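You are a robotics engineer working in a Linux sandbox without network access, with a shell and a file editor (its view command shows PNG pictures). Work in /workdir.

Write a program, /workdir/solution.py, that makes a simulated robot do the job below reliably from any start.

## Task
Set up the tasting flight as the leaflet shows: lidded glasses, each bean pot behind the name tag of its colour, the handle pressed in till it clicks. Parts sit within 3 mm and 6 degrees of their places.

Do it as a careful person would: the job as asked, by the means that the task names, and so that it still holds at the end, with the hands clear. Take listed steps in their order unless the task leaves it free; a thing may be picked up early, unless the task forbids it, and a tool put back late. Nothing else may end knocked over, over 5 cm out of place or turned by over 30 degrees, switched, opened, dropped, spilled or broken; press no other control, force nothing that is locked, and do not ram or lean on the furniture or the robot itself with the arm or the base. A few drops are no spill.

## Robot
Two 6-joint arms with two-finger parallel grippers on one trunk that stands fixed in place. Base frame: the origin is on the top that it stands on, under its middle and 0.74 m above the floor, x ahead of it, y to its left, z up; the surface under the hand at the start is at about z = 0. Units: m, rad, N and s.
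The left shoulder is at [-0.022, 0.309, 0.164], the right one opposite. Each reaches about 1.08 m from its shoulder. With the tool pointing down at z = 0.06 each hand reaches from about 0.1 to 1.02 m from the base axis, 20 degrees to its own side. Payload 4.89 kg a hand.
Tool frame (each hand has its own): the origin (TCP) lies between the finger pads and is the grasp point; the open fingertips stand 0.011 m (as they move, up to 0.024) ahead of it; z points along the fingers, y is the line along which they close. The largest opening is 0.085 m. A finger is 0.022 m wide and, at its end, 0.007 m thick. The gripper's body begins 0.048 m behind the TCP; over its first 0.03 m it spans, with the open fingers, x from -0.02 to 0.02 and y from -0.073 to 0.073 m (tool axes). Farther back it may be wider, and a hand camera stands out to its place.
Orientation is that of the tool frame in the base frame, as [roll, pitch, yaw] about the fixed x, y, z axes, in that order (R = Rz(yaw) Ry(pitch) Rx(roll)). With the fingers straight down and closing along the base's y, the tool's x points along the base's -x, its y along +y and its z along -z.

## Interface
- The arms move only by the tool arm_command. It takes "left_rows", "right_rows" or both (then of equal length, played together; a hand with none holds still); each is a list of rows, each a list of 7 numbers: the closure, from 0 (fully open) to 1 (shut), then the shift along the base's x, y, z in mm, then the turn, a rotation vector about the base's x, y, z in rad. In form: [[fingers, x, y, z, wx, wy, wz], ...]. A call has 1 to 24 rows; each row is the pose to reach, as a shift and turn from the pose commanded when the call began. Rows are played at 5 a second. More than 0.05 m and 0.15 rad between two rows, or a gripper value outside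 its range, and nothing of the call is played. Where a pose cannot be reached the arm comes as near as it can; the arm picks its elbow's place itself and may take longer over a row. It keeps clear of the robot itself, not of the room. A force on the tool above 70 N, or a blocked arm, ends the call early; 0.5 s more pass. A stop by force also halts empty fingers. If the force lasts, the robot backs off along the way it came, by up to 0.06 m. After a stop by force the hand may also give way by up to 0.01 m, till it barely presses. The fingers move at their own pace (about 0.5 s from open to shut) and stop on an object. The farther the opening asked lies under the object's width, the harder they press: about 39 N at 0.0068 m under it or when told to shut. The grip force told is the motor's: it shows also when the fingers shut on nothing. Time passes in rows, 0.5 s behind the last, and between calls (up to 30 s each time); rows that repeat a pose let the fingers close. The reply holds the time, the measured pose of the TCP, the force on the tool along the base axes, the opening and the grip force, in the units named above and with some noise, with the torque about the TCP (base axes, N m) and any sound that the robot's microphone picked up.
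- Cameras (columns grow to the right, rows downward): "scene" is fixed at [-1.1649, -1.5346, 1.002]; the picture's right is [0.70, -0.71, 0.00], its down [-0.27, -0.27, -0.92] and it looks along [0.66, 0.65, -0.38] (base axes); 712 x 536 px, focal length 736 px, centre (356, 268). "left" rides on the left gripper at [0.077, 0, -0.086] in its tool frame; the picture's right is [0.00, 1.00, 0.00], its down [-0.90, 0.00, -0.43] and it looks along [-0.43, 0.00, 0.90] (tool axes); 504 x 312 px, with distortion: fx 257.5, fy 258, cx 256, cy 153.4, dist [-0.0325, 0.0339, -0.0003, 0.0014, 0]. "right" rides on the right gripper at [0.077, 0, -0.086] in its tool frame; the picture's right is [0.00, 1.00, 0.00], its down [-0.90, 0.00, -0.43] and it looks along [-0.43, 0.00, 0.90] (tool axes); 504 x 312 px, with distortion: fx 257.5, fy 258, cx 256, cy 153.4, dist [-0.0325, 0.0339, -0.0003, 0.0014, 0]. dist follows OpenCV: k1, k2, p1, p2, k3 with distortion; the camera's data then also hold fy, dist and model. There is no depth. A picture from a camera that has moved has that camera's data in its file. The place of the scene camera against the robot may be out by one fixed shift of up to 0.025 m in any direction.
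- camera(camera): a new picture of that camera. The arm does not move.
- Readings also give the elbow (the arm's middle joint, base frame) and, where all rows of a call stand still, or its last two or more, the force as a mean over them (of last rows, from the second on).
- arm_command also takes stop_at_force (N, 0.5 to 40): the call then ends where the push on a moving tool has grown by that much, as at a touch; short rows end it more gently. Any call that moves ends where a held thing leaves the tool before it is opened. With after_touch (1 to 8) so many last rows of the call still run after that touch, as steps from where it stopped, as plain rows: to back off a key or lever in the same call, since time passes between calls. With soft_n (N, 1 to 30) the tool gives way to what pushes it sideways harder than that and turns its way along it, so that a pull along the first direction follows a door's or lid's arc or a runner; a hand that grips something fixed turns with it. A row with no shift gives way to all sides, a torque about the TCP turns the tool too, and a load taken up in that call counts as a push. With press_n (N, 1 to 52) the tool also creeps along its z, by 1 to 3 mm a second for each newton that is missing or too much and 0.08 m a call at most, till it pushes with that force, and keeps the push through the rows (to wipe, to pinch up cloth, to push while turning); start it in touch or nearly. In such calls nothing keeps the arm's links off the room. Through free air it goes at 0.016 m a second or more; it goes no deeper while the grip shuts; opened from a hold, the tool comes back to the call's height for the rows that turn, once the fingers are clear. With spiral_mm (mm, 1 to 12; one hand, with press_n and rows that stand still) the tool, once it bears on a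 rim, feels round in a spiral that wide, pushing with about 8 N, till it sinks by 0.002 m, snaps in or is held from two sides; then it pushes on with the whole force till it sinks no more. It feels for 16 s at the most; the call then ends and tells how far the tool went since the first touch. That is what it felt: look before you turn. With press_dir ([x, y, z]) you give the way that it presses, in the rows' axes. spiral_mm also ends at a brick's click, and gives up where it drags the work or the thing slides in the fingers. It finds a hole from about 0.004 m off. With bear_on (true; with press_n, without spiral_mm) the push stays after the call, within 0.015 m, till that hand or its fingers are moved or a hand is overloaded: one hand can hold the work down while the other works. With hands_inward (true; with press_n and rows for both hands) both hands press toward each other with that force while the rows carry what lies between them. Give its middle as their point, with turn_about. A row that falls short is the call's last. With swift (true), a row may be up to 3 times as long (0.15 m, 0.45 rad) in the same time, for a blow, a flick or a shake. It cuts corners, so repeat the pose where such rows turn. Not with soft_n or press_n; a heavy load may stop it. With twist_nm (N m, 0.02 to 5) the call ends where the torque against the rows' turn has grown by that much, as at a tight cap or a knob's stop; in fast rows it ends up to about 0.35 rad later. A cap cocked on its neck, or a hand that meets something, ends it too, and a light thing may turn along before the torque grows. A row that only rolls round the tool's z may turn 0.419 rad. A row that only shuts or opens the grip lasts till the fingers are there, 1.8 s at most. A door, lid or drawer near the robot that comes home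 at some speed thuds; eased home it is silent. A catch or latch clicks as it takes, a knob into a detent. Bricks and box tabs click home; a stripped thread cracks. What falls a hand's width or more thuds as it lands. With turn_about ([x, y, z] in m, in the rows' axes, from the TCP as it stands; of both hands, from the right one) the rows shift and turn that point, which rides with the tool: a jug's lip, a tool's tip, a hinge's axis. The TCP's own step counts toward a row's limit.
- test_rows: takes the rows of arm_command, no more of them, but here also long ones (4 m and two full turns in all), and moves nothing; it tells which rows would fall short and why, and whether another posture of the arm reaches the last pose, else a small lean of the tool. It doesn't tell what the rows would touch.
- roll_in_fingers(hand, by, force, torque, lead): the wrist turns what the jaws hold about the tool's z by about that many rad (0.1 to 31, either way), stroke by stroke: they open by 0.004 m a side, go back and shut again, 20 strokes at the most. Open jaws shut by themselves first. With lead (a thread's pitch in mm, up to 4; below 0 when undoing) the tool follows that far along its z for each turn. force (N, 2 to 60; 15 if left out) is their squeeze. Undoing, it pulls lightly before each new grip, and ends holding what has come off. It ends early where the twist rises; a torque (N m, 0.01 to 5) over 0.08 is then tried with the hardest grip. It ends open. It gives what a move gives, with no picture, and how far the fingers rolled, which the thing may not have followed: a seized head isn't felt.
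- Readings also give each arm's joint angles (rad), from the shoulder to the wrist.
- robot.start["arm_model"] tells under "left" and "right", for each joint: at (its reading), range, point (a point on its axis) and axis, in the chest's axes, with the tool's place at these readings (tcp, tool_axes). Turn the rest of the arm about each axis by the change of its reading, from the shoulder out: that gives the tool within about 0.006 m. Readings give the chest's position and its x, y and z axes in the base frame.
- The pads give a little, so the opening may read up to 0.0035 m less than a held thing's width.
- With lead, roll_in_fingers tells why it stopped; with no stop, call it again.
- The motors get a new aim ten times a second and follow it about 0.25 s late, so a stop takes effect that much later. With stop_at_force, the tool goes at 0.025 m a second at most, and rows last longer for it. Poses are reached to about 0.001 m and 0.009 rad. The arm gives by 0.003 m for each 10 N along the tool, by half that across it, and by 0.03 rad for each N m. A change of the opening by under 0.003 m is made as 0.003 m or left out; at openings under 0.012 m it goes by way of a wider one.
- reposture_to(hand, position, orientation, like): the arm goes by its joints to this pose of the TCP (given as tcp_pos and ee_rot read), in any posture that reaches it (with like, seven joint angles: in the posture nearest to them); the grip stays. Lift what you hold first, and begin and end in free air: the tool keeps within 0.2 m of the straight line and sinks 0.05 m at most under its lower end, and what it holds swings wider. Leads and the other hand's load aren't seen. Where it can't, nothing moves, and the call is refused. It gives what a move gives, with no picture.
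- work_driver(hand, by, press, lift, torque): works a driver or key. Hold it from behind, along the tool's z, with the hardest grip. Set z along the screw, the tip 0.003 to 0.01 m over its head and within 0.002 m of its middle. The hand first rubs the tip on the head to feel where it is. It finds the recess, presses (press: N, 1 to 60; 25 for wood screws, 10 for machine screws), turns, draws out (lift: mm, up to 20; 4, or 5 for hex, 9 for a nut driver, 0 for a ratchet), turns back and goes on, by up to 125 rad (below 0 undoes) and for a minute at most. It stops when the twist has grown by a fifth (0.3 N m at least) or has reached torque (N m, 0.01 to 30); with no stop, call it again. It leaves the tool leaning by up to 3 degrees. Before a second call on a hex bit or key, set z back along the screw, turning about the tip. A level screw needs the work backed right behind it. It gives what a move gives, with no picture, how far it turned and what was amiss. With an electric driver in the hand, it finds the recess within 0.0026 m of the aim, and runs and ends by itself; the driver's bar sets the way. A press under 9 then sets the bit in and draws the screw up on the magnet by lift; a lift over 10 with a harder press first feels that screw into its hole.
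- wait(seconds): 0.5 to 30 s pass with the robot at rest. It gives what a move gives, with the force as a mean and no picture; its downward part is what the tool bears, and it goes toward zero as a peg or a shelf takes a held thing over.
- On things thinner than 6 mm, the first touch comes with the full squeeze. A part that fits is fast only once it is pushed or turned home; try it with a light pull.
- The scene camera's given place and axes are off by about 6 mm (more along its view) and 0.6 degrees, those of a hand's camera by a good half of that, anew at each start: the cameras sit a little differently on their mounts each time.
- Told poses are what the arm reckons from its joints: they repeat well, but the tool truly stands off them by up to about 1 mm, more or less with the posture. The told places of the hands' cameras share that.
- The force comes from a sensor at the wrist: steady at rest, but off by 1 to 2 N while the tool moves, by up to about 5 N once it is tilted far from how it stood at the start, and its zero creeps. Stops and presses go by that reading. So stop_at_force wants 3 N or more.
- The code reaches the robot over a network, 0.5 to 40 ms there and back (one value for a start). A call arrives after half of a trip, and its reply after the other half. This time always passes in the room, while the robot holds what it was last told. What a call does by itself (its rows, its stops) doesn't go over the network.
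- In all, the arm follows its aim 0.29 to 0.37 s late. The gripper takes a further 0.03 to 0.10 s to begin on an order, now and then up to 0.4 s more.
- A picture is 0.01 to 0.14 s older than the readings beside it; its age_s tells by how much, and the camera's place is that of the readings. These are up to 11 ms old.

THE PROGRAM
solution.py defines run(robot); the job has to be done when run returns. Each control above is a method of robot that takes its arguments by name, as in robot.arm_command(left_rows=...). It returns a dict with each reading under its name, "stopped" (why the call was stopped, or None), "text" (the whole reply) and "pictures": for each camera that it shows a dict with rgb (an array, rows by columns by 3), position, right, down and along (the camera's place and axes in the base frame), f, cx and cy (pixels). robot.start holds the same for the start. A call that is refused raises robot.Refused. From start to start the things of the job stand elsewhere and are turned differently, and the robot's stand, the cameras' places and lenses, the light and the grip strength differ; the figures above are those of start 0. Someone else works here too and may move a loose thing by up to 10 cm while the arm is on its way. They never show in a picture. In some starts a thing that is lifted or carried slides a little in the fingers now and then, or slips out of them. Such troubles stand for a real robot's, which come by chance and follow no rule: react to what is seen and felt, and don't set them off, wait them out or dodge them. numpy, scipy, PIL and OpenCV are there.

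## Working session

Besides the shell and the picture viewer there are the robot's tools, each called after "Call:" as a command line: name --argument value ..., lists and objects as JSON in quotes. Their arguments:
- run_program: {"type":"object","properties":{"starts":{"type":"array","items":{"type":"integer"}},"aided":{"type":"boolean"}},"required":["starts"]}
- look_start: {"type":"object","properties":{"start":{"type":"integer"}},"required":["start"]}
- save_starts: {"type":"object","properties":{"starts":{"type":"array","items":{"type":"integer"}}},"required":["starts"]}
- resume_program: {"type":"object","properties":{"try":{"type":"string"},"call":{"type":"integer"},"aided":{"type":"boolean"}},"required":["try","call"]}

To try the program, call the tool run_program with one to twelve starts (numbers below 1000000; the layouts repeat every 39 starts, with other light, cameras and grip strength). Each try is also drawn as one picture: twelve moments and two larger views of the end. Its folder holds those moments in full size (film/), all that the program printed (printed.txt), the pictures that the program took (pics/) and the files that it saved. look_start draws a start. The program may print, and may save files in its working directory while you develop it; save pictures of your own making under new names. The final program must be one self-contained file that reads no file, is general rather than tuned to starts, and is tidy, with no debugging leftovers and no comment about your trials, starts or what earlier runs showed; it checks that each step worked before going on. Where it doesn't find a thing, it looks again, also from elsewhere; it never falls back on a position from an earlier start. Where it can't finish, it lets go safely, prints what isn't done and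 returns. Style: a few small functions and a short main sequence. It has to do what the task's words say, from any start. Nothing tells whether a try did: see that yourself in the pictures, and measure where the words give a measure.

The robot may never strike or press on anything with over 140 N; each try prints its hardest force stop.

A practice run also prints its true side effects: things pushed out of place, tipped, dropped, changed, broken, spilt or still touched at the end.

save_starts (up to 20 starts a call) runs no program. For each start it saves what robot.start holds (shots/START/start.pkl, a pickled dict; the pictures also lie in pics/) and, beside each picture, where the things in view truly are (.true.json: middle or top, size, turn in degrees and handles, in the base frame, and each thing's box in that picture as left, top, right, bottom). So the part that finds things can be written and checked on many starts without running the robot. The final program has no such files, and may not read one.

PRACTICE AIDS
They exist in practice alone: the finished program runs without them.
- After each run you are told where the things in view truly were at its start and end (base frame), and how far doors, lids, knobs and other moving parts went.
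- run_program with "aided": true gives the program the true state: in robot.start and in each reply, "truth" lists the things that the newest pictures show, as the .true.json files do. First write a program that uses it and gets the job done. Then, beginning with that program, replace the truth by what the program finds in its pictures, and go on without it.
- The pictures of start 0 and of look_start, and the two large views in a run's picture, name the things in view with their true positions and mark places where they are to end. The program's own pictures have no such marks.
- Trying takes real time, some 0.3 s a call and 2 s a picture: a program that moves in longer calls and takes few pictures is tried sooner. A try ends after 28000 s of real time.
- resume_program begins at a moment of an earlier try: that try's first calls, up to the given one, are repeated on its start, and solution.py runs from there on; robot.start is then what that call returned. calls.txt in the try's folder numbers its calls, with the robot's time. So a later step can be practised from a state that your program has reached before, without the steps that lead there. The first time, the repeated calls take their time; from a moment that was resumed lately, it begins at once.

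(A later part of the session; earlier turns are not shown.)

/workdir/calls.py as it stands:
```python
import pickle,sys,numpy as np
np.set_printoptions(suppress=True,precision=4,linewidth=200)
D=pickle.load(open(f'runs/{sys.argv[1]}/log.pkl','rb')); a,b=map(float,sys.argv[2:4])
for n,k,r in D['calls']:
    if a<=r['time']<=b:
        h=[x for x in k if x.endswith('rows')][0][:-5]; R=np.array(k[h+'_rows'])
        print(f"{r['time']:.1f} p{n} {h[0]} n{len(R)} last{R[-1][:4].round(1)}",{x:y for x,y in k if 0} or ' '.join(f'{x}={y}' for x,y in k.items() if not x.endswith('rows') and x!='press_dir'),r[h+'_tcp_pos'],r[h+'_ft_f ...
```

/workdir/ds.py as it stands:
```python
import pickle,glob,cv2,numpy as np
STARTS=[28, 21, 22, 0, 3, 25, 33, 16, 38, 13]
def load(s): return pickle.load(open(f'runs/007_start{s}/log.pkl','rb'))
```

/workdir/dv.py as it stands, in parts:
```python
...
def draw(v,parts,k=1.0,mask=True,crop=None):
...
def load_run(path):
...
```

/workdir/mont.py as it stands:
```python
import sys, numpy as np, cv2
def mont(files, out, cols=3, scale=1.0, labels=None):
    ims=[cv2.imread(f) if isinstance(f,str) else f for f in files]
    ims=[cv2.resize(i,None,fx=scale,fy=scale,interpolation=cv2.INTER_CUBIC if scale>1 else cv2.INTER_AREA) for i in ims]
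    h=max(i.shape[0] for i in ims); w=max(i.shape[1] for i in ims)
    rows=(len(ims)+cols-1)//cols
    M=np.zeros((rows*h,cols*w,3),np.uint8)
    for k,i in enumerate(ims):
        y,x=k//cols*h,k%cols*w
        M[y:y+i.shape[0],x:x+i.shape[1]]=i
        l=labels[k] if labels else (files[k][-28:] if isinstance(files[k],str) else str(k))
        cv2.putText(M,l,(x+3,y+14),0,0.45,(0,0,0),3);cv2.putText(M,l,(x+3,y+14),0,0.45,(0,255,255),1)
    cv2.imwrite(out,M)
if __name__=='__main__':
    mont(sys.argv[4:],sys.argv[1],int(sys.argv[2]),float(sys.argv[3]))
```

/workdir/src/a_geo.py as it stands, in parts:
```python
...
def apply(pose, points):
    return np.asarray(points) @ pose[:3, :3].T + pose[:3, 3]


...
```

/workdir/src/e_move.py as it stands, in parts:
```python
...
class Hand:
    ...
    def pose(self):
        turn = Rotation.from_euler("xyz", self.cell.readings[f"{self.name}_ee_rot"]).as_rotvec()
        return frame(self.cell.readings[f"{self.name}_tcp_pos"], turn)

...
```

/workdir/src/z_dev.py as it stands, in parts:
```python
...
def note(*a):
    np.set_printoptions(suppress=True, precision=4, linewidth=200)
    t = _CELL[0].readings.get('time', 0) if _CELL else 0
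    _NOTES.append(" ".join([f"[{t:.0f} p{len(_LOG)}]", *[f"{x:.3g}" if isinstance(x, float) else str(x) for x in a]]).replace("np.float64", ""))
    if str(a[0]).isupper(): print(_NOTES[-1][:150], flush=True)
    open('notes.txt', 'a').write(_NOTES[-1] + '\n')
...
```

```bash
cd /workdir && sed -i 's/{x:y for x,y in k if 0} or //' calls.py; python3 calls.py 011_start5 688 713; echo; python3 calls.py 011_start19 672 726;  sed 's/np.float64//g' runs/011_start19/notes.txt | awk -F'[[ ]' '$2>=660 && $2<=699' | cut -c1-200; python3 - <<'E'
import pickle
D=pickle.load(open('runs/011_start5/log.pkl','rb'))
for n,k,r in D['calls']:
    if k.get('press_n')==50: print(r['text'][:900]); print(r.keys())
E
cat > t30.py <<'E'
from dv import *
ims=[]
V=load_run('runs/011_start19')
for i in (116,117,118,119,122):
    v=V[i]; ims.append(draw(v,[v.P[-1]] if v.P[-1].pose is not None else [],1,False)); print(i,[(t['centre'],t['yaw'],t['tilt']) for t in v.l['truth'] if 'handle' in t['name'] or 'board' in t['name']])
for s,i,k in ((14,91,14),(14,93,14),(18,119,16),(18,120,16)):
    V=load_run(f'runs/011_start{s}'); v=V[i]; p=v.P[k]; ims.append(draw(v,[p],4,False,(apply(p.pose,[0,0,.03]),156))); print(s,i,p,p.pose[:3,3],[(t['centre'],t['yaw'],t['tilt']) for t in v.l['truth'] if p.tint+' name' in t['name']])
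mont(ims,'v/a.png',3,1)
E
python3 t30.py
```

```text
688.9 p118 r n21 last[  1.   -0.   -0.2 -36. ] stop_at_force=5 [0.3259, 0.1508, 0.1668] [0.5, -0.3, -2.0] 0.0216 stopped in row 18 (right hand): the force on the tool change 
690.6 p118 r n4 last[0.6 0.  0.  0. ]  [0.3259, 0.1508, 0.1668] [0.3, -0.2, -0.5] 0.0336  
692.5 p118 r n6 last[ 0.6  0.   0.  80. ]  [0.3261, 0.1509, 0.247] [0.8, -0.6, -1.1] 0.0336  
694.5 p119 r n4 last[1. 0. 0. 0.]  [0.3261, 0.151, 0.2471] [0.8, -0.2, -0.7] 0.0  
696.8 p119 r n5 last[  1.   -0.3  -0.5 -33.9] stop_at_force=6 [0.3258, 0.1499, 0.2123] [0.7, -0.1, -0.4] 0.0  
700.4 p119 r n18 last[  1.    0.    0.6 -30. ] stop_at_force=5 [0.3255, 0.1509, 0.1927] [0.5, -0.2, 0.4] 0.0 stopped in row 16 (right hand): the force on the tool change 
703.5 p119 r n12 last[1. 0. 0. 0.] press_n=50 [0.3252, 0.1507, 0.191] [-6.7, -9.4, 50.2] 0.0  snap
704.6 p119 r n2 last[ 1.  0.  0. 10.]  [0.3253, 0.1507, 0.1911] [-4.5, -3.0, 28.4] 0.0  
710.7 p119 r n22 last[ 0.4  0.5 -0.4 51.5]  [0.3264, 0.1501, 0.2302] [0.4, 0.1, -0.5] 0.0504  

672.2 p115 r n6 last[ 1.  0.  0. 80.]  [0.4728, 0.0548, 0.2432] [0.0, 0.4, -2.5] 0.0216  
674.8 p116 r n9 last[   1.  -269.3  -12.3   26.2]  [0.2031, 0.0424, 0.2696] [0.0, 0.7, -2.7] 0.0216  
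679.2 p117 r n9 last[  1.    0.3   0.  -79.2] stop_at_force=6 [0.2038, 0.0427, 0.1902] [-0.4, 0.6, -1.8] 0.0216  
682.1 p118 r n20 last[  1.   -0.5   0.4 -34. ] stop_at_force=5 [0.2034, 0.0435, 0.1814] [-0.2, 0.7, -2.2] 0.0216 stopped in row 11 (right hand): the force on the tool change 
699.4 p118 r n3 last[1. 0. 0. 0.] press_n=8 spiral_mm=4 [0.2031, 0.0427, 0.1782] [1.3, 0.2, 5.1] 0.0216  
700.6 p118 r n3 last[ 1.  -1.5 -0.2 -0. ] press_n=8 [0.202, 0.0426, 0.1785] [2.2, 0.1, 5.5] 0.0216  
702.1 p118 r n4 last[1.  2.6 0.3 0. ] press_n=8 [0.2041, 0.0428, 0.1784] [1.6, -2.5, 7.6] 0.0216  
704.0 p118 r n6 last[ 1.  -4.  -0.6 -0. ] press_n=8 [0.2008, 0.0424, 0.1782] [1.8, 0.1, 8.0] 0.0216  
706.3 p118 r n8 last[1.  5.3 0.8 0. ] press_n=8 [0.2047, 0.043, 0.1779] [-0.8, 0.9, 5.3] 0.0216  
708.7 p118 r n9 last[ 1. -6. -1. -0.] press_n=8 [0.1998, 0.0422, 0.1782] [2.2, 0.6, 6.8] 0.0216  
711.8 p118 r n12 last[1.  7.7 1.2 0. ] press_n=8 [0.2062, 0.0433, 0.1776] [-0.6, 0.9, 4.9] 0.0216  
713.9 p118 r n4 last[0.6 0.  0.  0. ]  [0.206, 0.0433, 0.1776] [0.2, 0.6, -0.9] 0.0335  
715.6 p118 r n5 last[ 0.6  0.   0.  80. ]  [0.2067, 0.0428, 0.2551] [0.5, 0.2, -0.9] 0.0335  thud
717.5 p119 r n4 last[1. 0. 0. 0.]  [0.2067, 0.0428, 0.255] [0.4, 0.4, -0.9] 0.0  
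720.1 p119 r n6 last[  1.   -3.4   0.2 -41.8] stop_at_force=6 [0.2041, 0.0431, 0.2134] [0.1, 0.7, -0.1] 0.0  
724.6 p119 r n19 last[  1.   -0.8  -0.1 -32. ] stop_at_force=5 [0.2028, 0.043, 0.1812] [-0.1, 0.8, -1.0] 0.0  
[664 p114] confirm handle 0.659 [0.7878 0.511 ] -0.00553 [ 0.4711  0.0542  0.2433 -1.4     0.009 ]
[668 p115] confirm handle 0.605 [-0.7208  0.4318] 0.00606 [ 0.4711  0.0548  0.1654 -1.409  -0.004 ]
[670 p115] shut 0.0216 [1.2376 0.2622 0.1197] [-0.0024 -0.004   0.001 ]
[672 p116] load 0.553 [0.1895 0.4241 0.    ] 0 None
[675 p117] load 0.552 [ 0.1001  0.3944 -0.    ] 0 None
[675 p117] board 0.755 [-0.1242 -0.022 ] 0.0009
[679 p118] load 0.569 [0.0592 0.6431 0.    ] 0 None
[679 p118] board 0.764 [-0.0682  0.658 ] -0.000298
[682 p118] down [ 0.0827  0.4221 15.0044] [-0.0048  0.0049 -0.0044] [ 0.2033  0.0431  0.1664 -1.4196  0.    ]
[699 p118] spiral  [-0.2173 -0.3779 11.8044] [1.3, 0.2, 5.1]
time: 703.5
left_tcp_pos: [-0.1091, 0.9754, 0.3303]
left_ee_rot: [3.141, 0.002, -1.04]
left_ft_force: [0.7, -1.7, -0.2]
left_mean force: [0.62, -1.62, -0.14]
left_wrist_torque: [0.24, 0.08, -0.02]
left_grip_width: 0.0441
left_grip_force: 0.0
left_joint angles: [-2.1, 0.173, 0.0, 1.426, 1.599, 1.571, 0.002]
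left_elbow: [0.0288, 0.4858, 0.5829]
right_tcp_pos: [0.3252, 0.1507, 0.191]
right_ee_rot: [-3.135, 0.002, -1.613]
right_ft_force: [-6.7, -9.4, 50.2]
right_mean force: [-5.42, -7.72, 40.69]
right_wrist_torque: [-0.3, 0.15, 0.0]
right_grip_width: 0.0
right_grip_force: 30.6
right_joint angles: [0.923, 0.347, 0.0, 1.566, 1.918, 1.576, -0.606]
right_elbow: [0.1422, -0.3011, 0.5641]
right joints allow a turn about the tool's z of: [3.665, -2.443]
chest position: [-0.0, 0.0001, 0.1639]
chest axes: [[1.0, 0.0, 0.0006], [0.0, 1.0, 0.0003], [-0.0006, -0.0003, 1.0]]
heard: snap
dict_keys(['stopped', 'text', 'time', 'left_tcp_pos', 'left_ee_rot', 'left_ft_force', 'left_mean force', 'left_wrist_torque', 'left_grip_width', 'left_grip_force', 'left_joint angles', 'left_elbow', 'right_tcp_pos', 'right_ee_rot', 'right_ft_force', 'right_mean force', 'right_wrist_torque', 'right_grip_width', 'right_grip_force', 'right_joint angles', 'right_elbow', "right joints allow a turn about the tool's z of", 'chest position', 'chest axes', 'heard', 'truth'])
116 [([0.239, 0.049, 0.011], 99.0, 0)]
117 [([0.239, 0.049, 0.011], 99.0, 0)]
118 [([0.239, 0.049, 0.011], 99.0, 0)]
119 [([0.239, 0.049, 0.011], 99.0, 0)]
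122 [([0.239, 0.049, 0.011], 99.0, 0)]
14 91 red tag [0.28   0.1257 0.01  ] [([0.282, 0.126, 0.03], -124.0, 4)]
14 93 red tag [0.2805 0.1256 0.01  ] [([0.282, 0.126, 0.03], -124.0, 4)]
18 119 purple tag [0.2005 0.1305 0.01  ] [([0.2, 0.13, 0.03], -103.0, 0)]
18 120 purple tag [0.2005 0.1305 0.01  ] [([0.2, 0.13, 0.03], -103.0, 0)]
```

View /workdir/v/a.png

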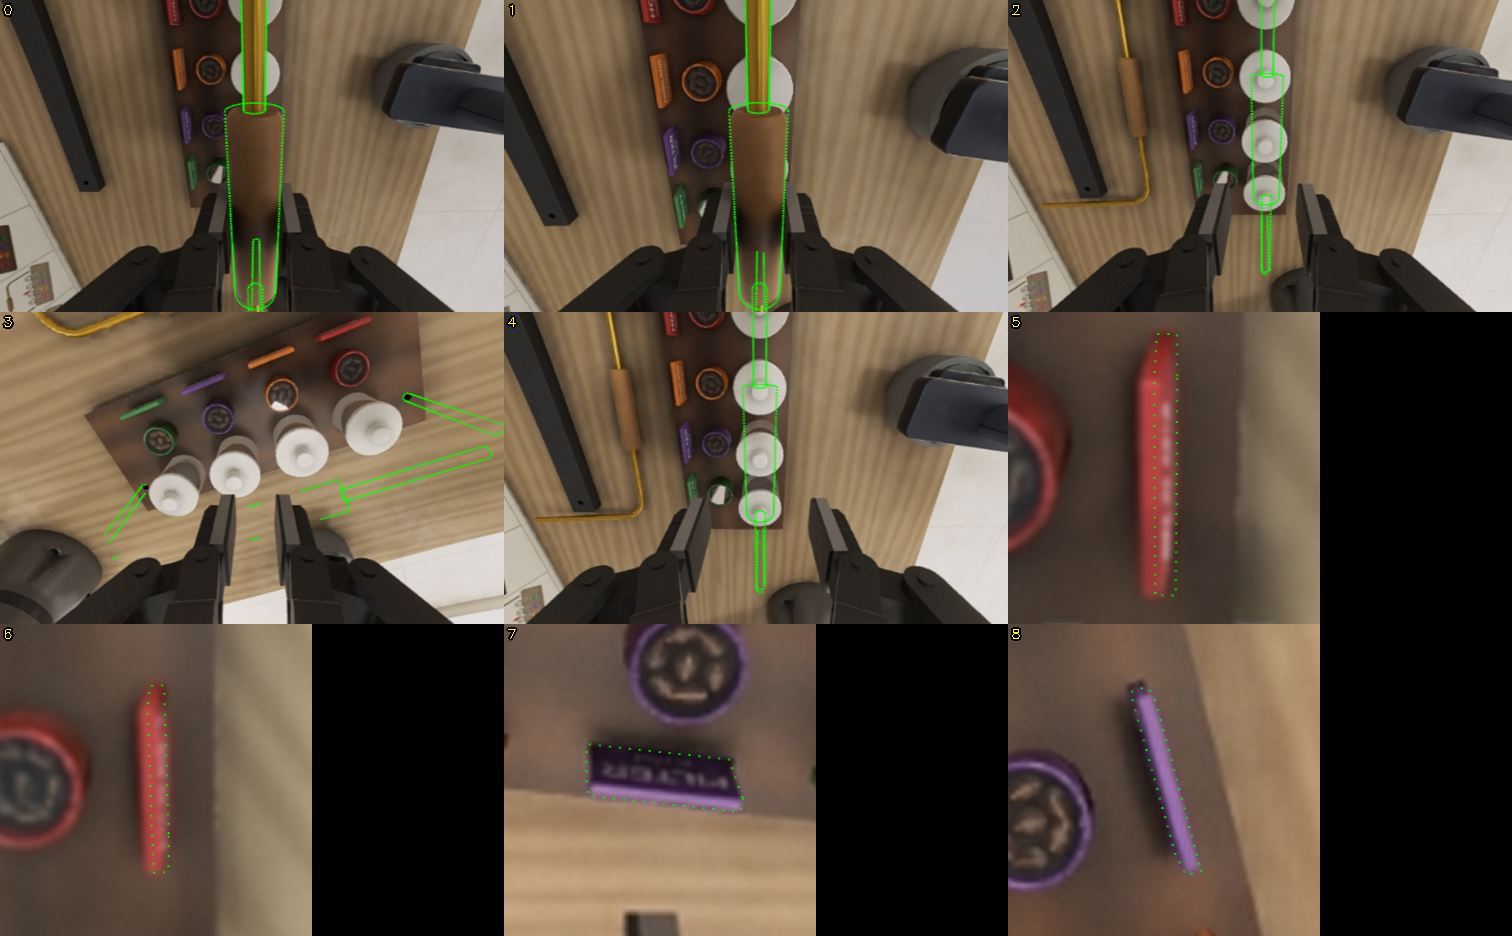

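```bash
cd /workdir && awk '$0 ~ /6[67][0-9]\.[0-9]|68[0-3]\.[0-9]/' runs/011_start19/calls.txt | cut -c1-150 | head -30; head -3 runs/011_start19/calls.txt | cut -c1-200; python3 calls.py 011_start17 125 140; python3 t15.py 011 5 9 14 15 18 19 20 | cut -c1-250
```

```text
490 660.2 s test_rows
491 663.5 s arm_command
492 663.5 s camera
493 663.5 s test_rows
494 667.5 s arm_command
495 667.5 s camera
496 667.6 s test_rows
497 668.7 s arm_command
498 670.4 s arm_command
499 670.4 s test_rows
500 672.2 s arm_command
501 672.3 s camera
502 672.3 s test_rows
503 674.8 s arm_command
504 674.8 s camera
505 675.1 s test_rows
506 679.2 s arm_command
507 679.2 s camera
508 682.1 s arm_command
1 0.0 s test_rows
2 1.5 s arm_command
3 1.5 s test_rows
125.2 p14 r n17 last[   0.2  -87.4  565.5 -196.3]  [0.241, 0.2791, 0.1239] [0.2, -0.1, -0.3] 0.0716  
129.3 p15 r n9 last[  0.2  -0.   -1.4 -78.3] stop_at_force=6 [0.2404, 0.2774, 0.0456] [0.3, 0.4, 0.2] 0.0716  
130.5 p16 r n2 last[ 0.2  0.6  0.3 -2. ]  [0.2415, 0.2779, 0.0436] [0.5, 0.4, 0.3] 0.0716  
132.2 p16 r n4 last[1. 0. 0. 0.]  [0.2416, 0.2779, 0.0436] [0.2, 0.6, 0.4] 0.0472  
134.1 p16 r n6 last[ 1.  0.  0. 80.]  [0.2416, 0.2776, 0.1236] [-0.2, 0.8, -1.0] 0.0472  
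137.0 p17 r n15 last[   1.    26.7 -431.1   30. ]  [0.3135, -0.0048, 0.1495] [0.3, 0.9, -0.2] 0.0 stopped in row 11 (right hand): the held thing left the tool 
5 g g g g l l l l p p p p t t t t[p106 x-259 y233 z74 tilt-0.00] h? h? h?
     131 822.3 12 [0.4502, 0.0803, 0.3203] 0.0216 None None
     132 825.1 10 [0.2798, 0.1205, 0.2997] 0.0216 None None
     133 832.6 22 [0.2515, 0.2348, 0.3405] 0.0 stopped in row 10 (left hand): thud, thud
9 g g g g l l l l p p p p t t t t[p111 x135 y-247 z94 tilt0.15] h? h? h?
14 g g g g l l l l p p p p t
15 g g g g l l l l p p p p t t t t[p106 x-207 y157 z74 tilt0.00] h? h? h?
18 g g g g l l l l p p p p t t t t[p115 x-224 y248 z73 tilt0.00]
19 g g g g l l l l p p p p t t t t[p106 x-196 y170 z75 tilt-0.00] h?
20 g g g g l l l l p p p p t t t[p100 x-2 y-1 z-0 tilt0.00] t[p106 x-226 y220 z75 tilt-0.01] h? h? h?
     131 817.4 8 [0.45, 0.0798, 0.3208] 0.0215 None None
     132 820.1 10 [0.2804, 0.1212, 0.3001] 0.0215 None None
     133 830.2 22 [0.1878, 0.7004, 0.3393] 0.0 stopped in row 22 (left hand): thud, thud, thud
{'name': 'tasting glass', 'centre': [0.225, 0.303, 0.03], 'size': [0.048, 0.048, 0.06], 'yaw': -95.0, 'tilt': 0, 'foot_top_z': [0.0, 0.06]}
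```

```bash
cd /workdir && ls && wc -l src/*.py && cat src/a_geo.py src/b_parts.py src/c_body.py
```

```text
A.pkl
build.sh
calls.py
devlib.py
ds.py
dv.py
fake.py
geo.py
inhand.pkl
lay.py
mkplans.py
mont.py
old
pics
plans.npy
reach.py
runs
shots
solution.py
src
start0
surveys.pkl
t1.py
t10.py
t11.py
t12.py
t13.py
t14.py
t15.py
t16.py
t17.py
t18.py
t19.py
t2.py
t20.py
t21.py
t22.py
t23.py
t24.py
t25.py
t26.py
t27.py
t28.py
t29.py
t3.py
t30.py
t4.py
t5.py
t6.py
t7.py
t8.py
t9.py
tab.py
v
   70 src/a_geo.py
   93 src/b_parts.py
  101 src/c_body.py
  178 src/d_see.py
  186 src/e_move.py
  400 src/f_job.py
   32 src/z_dev.py
 1060 total
"""Sets up the tasting flight: glasses, lids, bean pots, name tags and handle, in the leaflet's order."""
import itertools
from contextlib import suppress
from dataclasses import dataclass
from functools import cached_property

import cv2
import numpy as np
from numpy import pi
from numpy.linalg import inv, norm
from scipy.spatial import ConvexHull
from scipy.spatial.transform import Rotation

# ---------------------------------------------------------------- geometry


def frame(position=(0, 0, 0), turn=(0, 0, 0)):
    """A 4x4 transform from a position and a rotation vector."""
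    pose = np.eye(4)
    pose[:3, :3], pose[:3, 3] = Rotation.from_rotvec(turn).as_matrix(), position
    return pose


def flat(x, y, z=0.0, yaw=0.0):
    return frame((x, y, z), (0, 0, yaw))


def apply(pose, points):
    return np.asarray(points) @ pose[:3, :3].T + pose[:3, 3]


def raised(pose, height):
    return flat(0, 0, height) @ pose


def turn_between(first, second):
    """The rotation vector, in the base's axes, that turns the first pose into the second."""
    return Rotation.from_matrix(second[:3, :3] @ first[:3, :3].T).as_rotvec()


def yaw_of(pose):
    return np.arctan2(pose[1, 0], pose[0, 0])


def upright(pose):
    return pose[2, 2] > 0.9


def offset(first, second):
    """The level distance between two poses."""
    return norm((first - second)[:2, 3])


def wrap(angle):
    return (angle + pi) % (2 * pi) - pi


def cylinder(diameter, low, high, x=0.0, y=0.0):
    angles = np.linspace(0, 2 * pi, 48, endpoint=False)
    return np.array([(x + diameter / 2 * np.cos(a), y + diameter / 2 * np.sin(a), z)
                     for z in {low, high} for a in angles])


def box(length, width, low, high, x=0.0, y=0.0):
    return np.array(list(itertools.product((x - length / 2, x + length / 2),
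                                           (y - width / 2, y + width / 2), {low, high})))


def rod(diameter, left, right, z):
    return cylinder(diameter, left, right)[:, ::-1] + (0, 0, z)


# ---------------------------------------------------------------- the kit (m; origins at the foot's middle)

COLOURS = ("red", "orange", "purple", "green")  # the leaflet's order, left to right from the board's front
COLUMNS = (-0.105, -0.035, 0.035, 0.105)
BOARD_TOP, LEG = 0.022, 0.163

# How a surface differs from the table's wood: RGB weights, and how strictly the hue has to agree.
TINTS = {"dark": ((-0.6, -0.6, -0.6), 0), "clear": ((-0.71, 0, 0.71), 0), "white": ((-0.63, -0.13, 0.76), 1),
         "brass": ((0.6, 0.17, -0.77), 0), "red": ((0.81, -0.5, -0.31), 1.5), "orange": ((0.7, 0.02, -0.72), 1.5),
         "purple": ((-0.32, -0.49, 0.81), 2), "green": ((-0.75, 0.66, 0.09), 1)}


@dataclass(eq=False)
class Kind:
    name: str
    size: tuple  # length, width and height
    pieces: list  # convex point sets whose outlines show in a picture
    contrast: tuple  # least and most tint that it shows
    seen_at: float  # the height at which it is looked for from above
    headings: tuple = (0,)  # the yaws that it is looked for in, in degrees; one for a round thing
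    hollows: tuple = ()  # pieces that lack the tint
    rest: float = 0  # the height of its foot where it waits
    holder: float = 0  # the height of the holder that it waits in
    grip: tuple = None  # its width between the fingers, their opening before, and the height of their tips
    seat: tuple = None  # y on the board, height of the foot when seated, and how deep it goes in

    @property
    def round(self):
        return len(self.headings) == 1

    @cached_property
    def solid(self):
        """The corners of a convex body that holds the thing."""
        length, width, height = self.size
        if self.name == "leaflet":
            return self.pieces[0]
        return cylinder(length, 0, height)[::3] if self.round else box(length, width, 0, height)

    @cached_property
    def faces(self):
        return np.unique(ConvexHull(self.solid).equations.round(5), axis=0)


RECESSES = ([cylinder(0.0488, BOARD_TOP, BOARD_TOP, x, 0.036) for x in COLUMNS]
            + [cylinder(0.0327, BOARD_TOP, BOARD_TOP, x, -0.018) for x in COLUMNS]
            + [box(0.0448, 0.0048, BOARD_TOP, BOARD_TOP, x, -0.054) for x in COLUMNS]
            + [cylinder(0.0084, BOARD_TOP, BOARD_TOP, x, 0.036) for x in (-LEG, LEG)])
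BOARD = Kind("board", (0.36, 0.14, BOARD_TOP), RECESSES, (0.2, 2), BOARD_TOP, range(0, 360, 4))
LEAFLET = Kind("leaflet", (0.42, 0.193, 0.265), [np.vstack([box(0.42, 0.193, 0, 0), box(0.42, 0, 0.265, 0.265, 0, 0.038)])],
               (0.12, 2), 0, range(-140, -40, 3))
GLASS = Kind("glass", (0.048, 0.048, 0.06), [cylinder(0.0485, 0.001, 0.06)], (0.04, 0.25), 0.005,
             grip=(0.048, 0.072, 0.022), seat=(0.036, 0.012, 0.01))
LID = Kind("lid", (0.051, 0.051, 0.027), [cylinder(0.051, 0.007, 0.011)], (0.15, 2), 0.01,
           grip=(0.016, 0.04, 0.0135), seat=(0.036, 0.065, 0.007))
POT = Kind("pot", (0.032, 0.032, 0.032), [cylinder(0.032, 0, 0.032)], (0.06, 2), 0.032,
           hollows=[cylinder(0.0275, 0.0315, 0.0315)], grip=(0.032, 0.052, 0.015), seat=(-0.018, 0.013, 0.009))
TAG = Kind("tag", (0.044, 0.004, 0.04), [box(0.044, 0.004, 0, 0.04)], (0.08, 2), 0.033, range(-180, 0, 10),
           rest=0.003, holder=0.014, grip=(0.004, 0.02, 0.021), seat=(-0.054, 0.01, 0.012))
HANDLE = Kind("handle", (0.335, 0.022, 0.162),
              [rod(0.022, -0.05, 0.05, 0.151), rod(0.008, -0.14, -0.05, 0.151), rod(0.008, 0.05, 0.14, 0.151),
               cylinder(0.008, 0, 0.13, -LEG), cylinder(0.008, 0, 0.13, LEG)], (0.08, 2), 0.155, range(-180, 0, 3),
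              rest=0.004, holder=0.024, grip=(0.022, 0.05, 0.135), seat=(0.036, 0.007, 0.015))


@dataclass(eq=False)
class Part:
    kind: Kind
    tint: str
    column: float = 0  # x of its seat on the board
    pose: np.ndarray = None  # where it was last known to be
    lost: bool = True
    seated: bool = False

    def __str__(self):
        return f"{self.tint} {self.kind.name}" if self.tint in COLOURS else self.kind.name

    def seat(self, board_pose):
        return board_pose @ flat(self.column, *self.kind.seat[:2])

    def distance(self, points):
        """About how far points are from the thing; below zero inside it."""
        faces = self.kind.faces @ inv(self.pose)
        return (points @ faces[:, :3].T + faces[:, 3]).max(-1)

    def outlines(self, pose):
        """The pieces at a pose, less what is sunk in a holder or the board, each with the sign of its tint."""
        if not upright(pose):
            return [(apply(pose, piece), 1) for piece in self.kind.pieces]
        level = BOARD_TOP if pose[2, 3] > 0.006 else self.kind.holder
        return [(np.maximum(apply(pose, piece), (-np.inf, -np.inf, level)), sign)
                for pieces, sign in ((self.kind.pieces, 1), (self.kind.hollows, -1)) for piece in pieces]


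# ---------------------------------------------------------------- the robot's body
# A stance is [x, y, z, yaw, tilt] of the TCP: fingers down, tilted about the line along which they close.

SIDES = {"left": 1, "right": -1}
WRIST, OFFSET, SHOULDER_Z, UPPER_ARM, FOREARM = 0.2421, 0.134, 0.164, 0.425, 0.392


def tool_axes(stances):
    """The tool's x, y and z axes for each stance."""
    yaw, tilt = np.asarray(stances, float)[..., 3:4], np.asarray(stances, float)[..., 4:5]
    ahead = np.concatenate([np.cos(yaw), np.sin(yaw), 0 * yaw], -1)
    up = np.array([0, 0, 1.0])
    return np.cos(tilt) * ahead + np.sin(tilt) * up, np.cross(ahead, up), np.sin(tilt) * ahead - np.cos(tilt) * up


def tool_frame(stance):
    pose = frame(stance[:3])
    pose[:3, :3] = np.column_stack(tool_axes(stance))
    return pose


def stance_of(pose):
    return np.array([*pose[:3, 3], np.arctan2(pose[0, 1], -pose[1, 1]), np.arctan2(pose[2, 0], -pose[2, 2])])


def base_of(side):
    return np.array([0.06, 0.42 * side, SHOULDER_Z])


def to_polar(side, stances):
    """Stances as the wrist's radius, the arm's heading, height, the hand's twist and tilt."""
    stances = np.asarray(stances, float)
    x, y, _ = (stances[..., :3] - WRIST * tool_axes(stances)[2] - base_of(side)).T
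    radius = np.maximum(np.hypot(x, y), OFFSET)
    heading = np.arctan2(y, x) + side * np.arcsin(OFFSET / radius)
    return np.stack([radius, heading, stances[..., 2], wrap(stances[..., 3] - pi - heading), stances[..., 4]], -1)


def from_polar(side, polar):
    radius, heading, z, twist, tilt = np.asarray(polar, float).T
    bearing, yaw = heading - side * np.arcsin(OFFSET / radius), heading + twist + pi
    x = base_of(side)[0] + radius * np.cos(bearing) + WRIST * np.sin(tilt) * np.cos(yaw)
    y = base_of(side)[1] + radius * np.sin(bearing) + WRIST * np.sin(tilt) * np.sin(yaw)
    return np.stack([x, y, z, yaw, tilt], -1)


def fingertip(width):
    """How far the fingertips stand ahead of the TCP at an opening."""
    return np.sqrt(0.057 ** 2 - (width / 2 - 0.006) ** 2) - 0.0325


def hand_balls(width):
    """Balls [x, y, z, radius] that fill the hand, in the tool frame; the last two are the camera."""
    half, tip = width / 2, fingertip(width)
    finger = [(x, half + 0.004, tip - back, 0.0055) for x in (-0.006, 0.006) for back in (0.0045, 0.013, 0.022)]
    finger += [(0, half + 0.007, tip - 0.032, 0.012), (0, half + 0.016, tip - 0.052, 0.019),
               (0, half / 2 + 0.036, -0.066, 0.021)]
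    return np.array(finger + [(x, -y, z, r) for x, y, z, r in finger]
                    + [(0, 0, -back, 0.045) for back in (0.1, 0.14, 0.19, 0.24, 0.28)]
                    + [(0.052, 0, -0.11, 0.015), (0.082, 0, -0.098, 0.023)])


def arm_balls(side, stances):
    """Balls along the upper arm, and along the forearm and wrist, for each stance."""
    stances = np.atleast_2d(stances)
    heading, along = to_polar(side, stances)[:, 1:2], tool_axes(stances)[2]
    ahead = np.hstack([np.cos(heading), np.sin(heading), 0 * heading])
    inward = side * np.cross(ahead, [0, 0, 1])
    link = side * np.cross(inward, along)
    wrist = stances[:, :3] - WRIST * along
    knee = wrist - 0.1 * link / np.linalg.norm(link, axis=1, keepdims=True)
    shoulder = base_of(side) + OFFSET * inward
    out, up = np.sum((knee - shoulder) * ahead, 1, keepdims=True), knee[:, 2:] - SHOULDER_Z
    span = np.hypot(out, up)
    lift = np.arctan2(up, out) + np.arccos(np.clip((UPPER_ARM ** 2 + span ** 2 - FOREARM ** 2) / (2 * UPPER_ARM * span), -1, 1))
    elbow = shoulder + UPPER_ARM * (np.cos(lift) * ahead + np.sin(lift) * [0, 0, 1])

    def chain(start, end, count, radius):
        centres = np.linspace(start, end, count, axis=1)
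        return np.concatenate([centres, np.full((len(stances), count, 1), radius)], 2)

    upper = np.hstack([chain(shoulder, shoulder + 0.02 * inward, 2, 0.065), chain(shoulder, elbow, 9, 0.06)])
    fore = np.hstack([chain(elbow - 0.127 * inward, knee - 0.127 * inward, 7, 0.055),
                      chain(knee - 0.127 * inward, knee, 3, 0.05)])
    return upper, fore, span[:, 0]


def placed_balls(balls, stances):
    """Balls of the tool frame, carried to each stance."""
    stances = np.atleast_2d(stances)
    centres = stances[:, None, :3] + balls[:, :3] @ np.stack(tool_axes(stances), 1)
    return np.concatenate([centres, np.broadcast_to(balls[:, 3:], centres.shape[:2] + (1,))], 2)


BASES = np.array([(0.06, 0.42 * side, z, 0.087) for side in (1, -1) for z in (0.02, 0.07, 0.12, 0.17)])
MAST = np.array([(0, 0, 0.02, 0.052), (0, 0, 0.07, 0.036)]
                + [(x, y, 0.117, 0.014) for x in np.arange(-0.1, 0.07, 0.02) for y in (-0.012, 0.012)]
                + [(-0.2 * t, 0, 0.125 + 0.7 * t, 0.021) for t in np.linspace(0, 1, 24)])
TRUNK = np.vstack([BASES, MAST])
```

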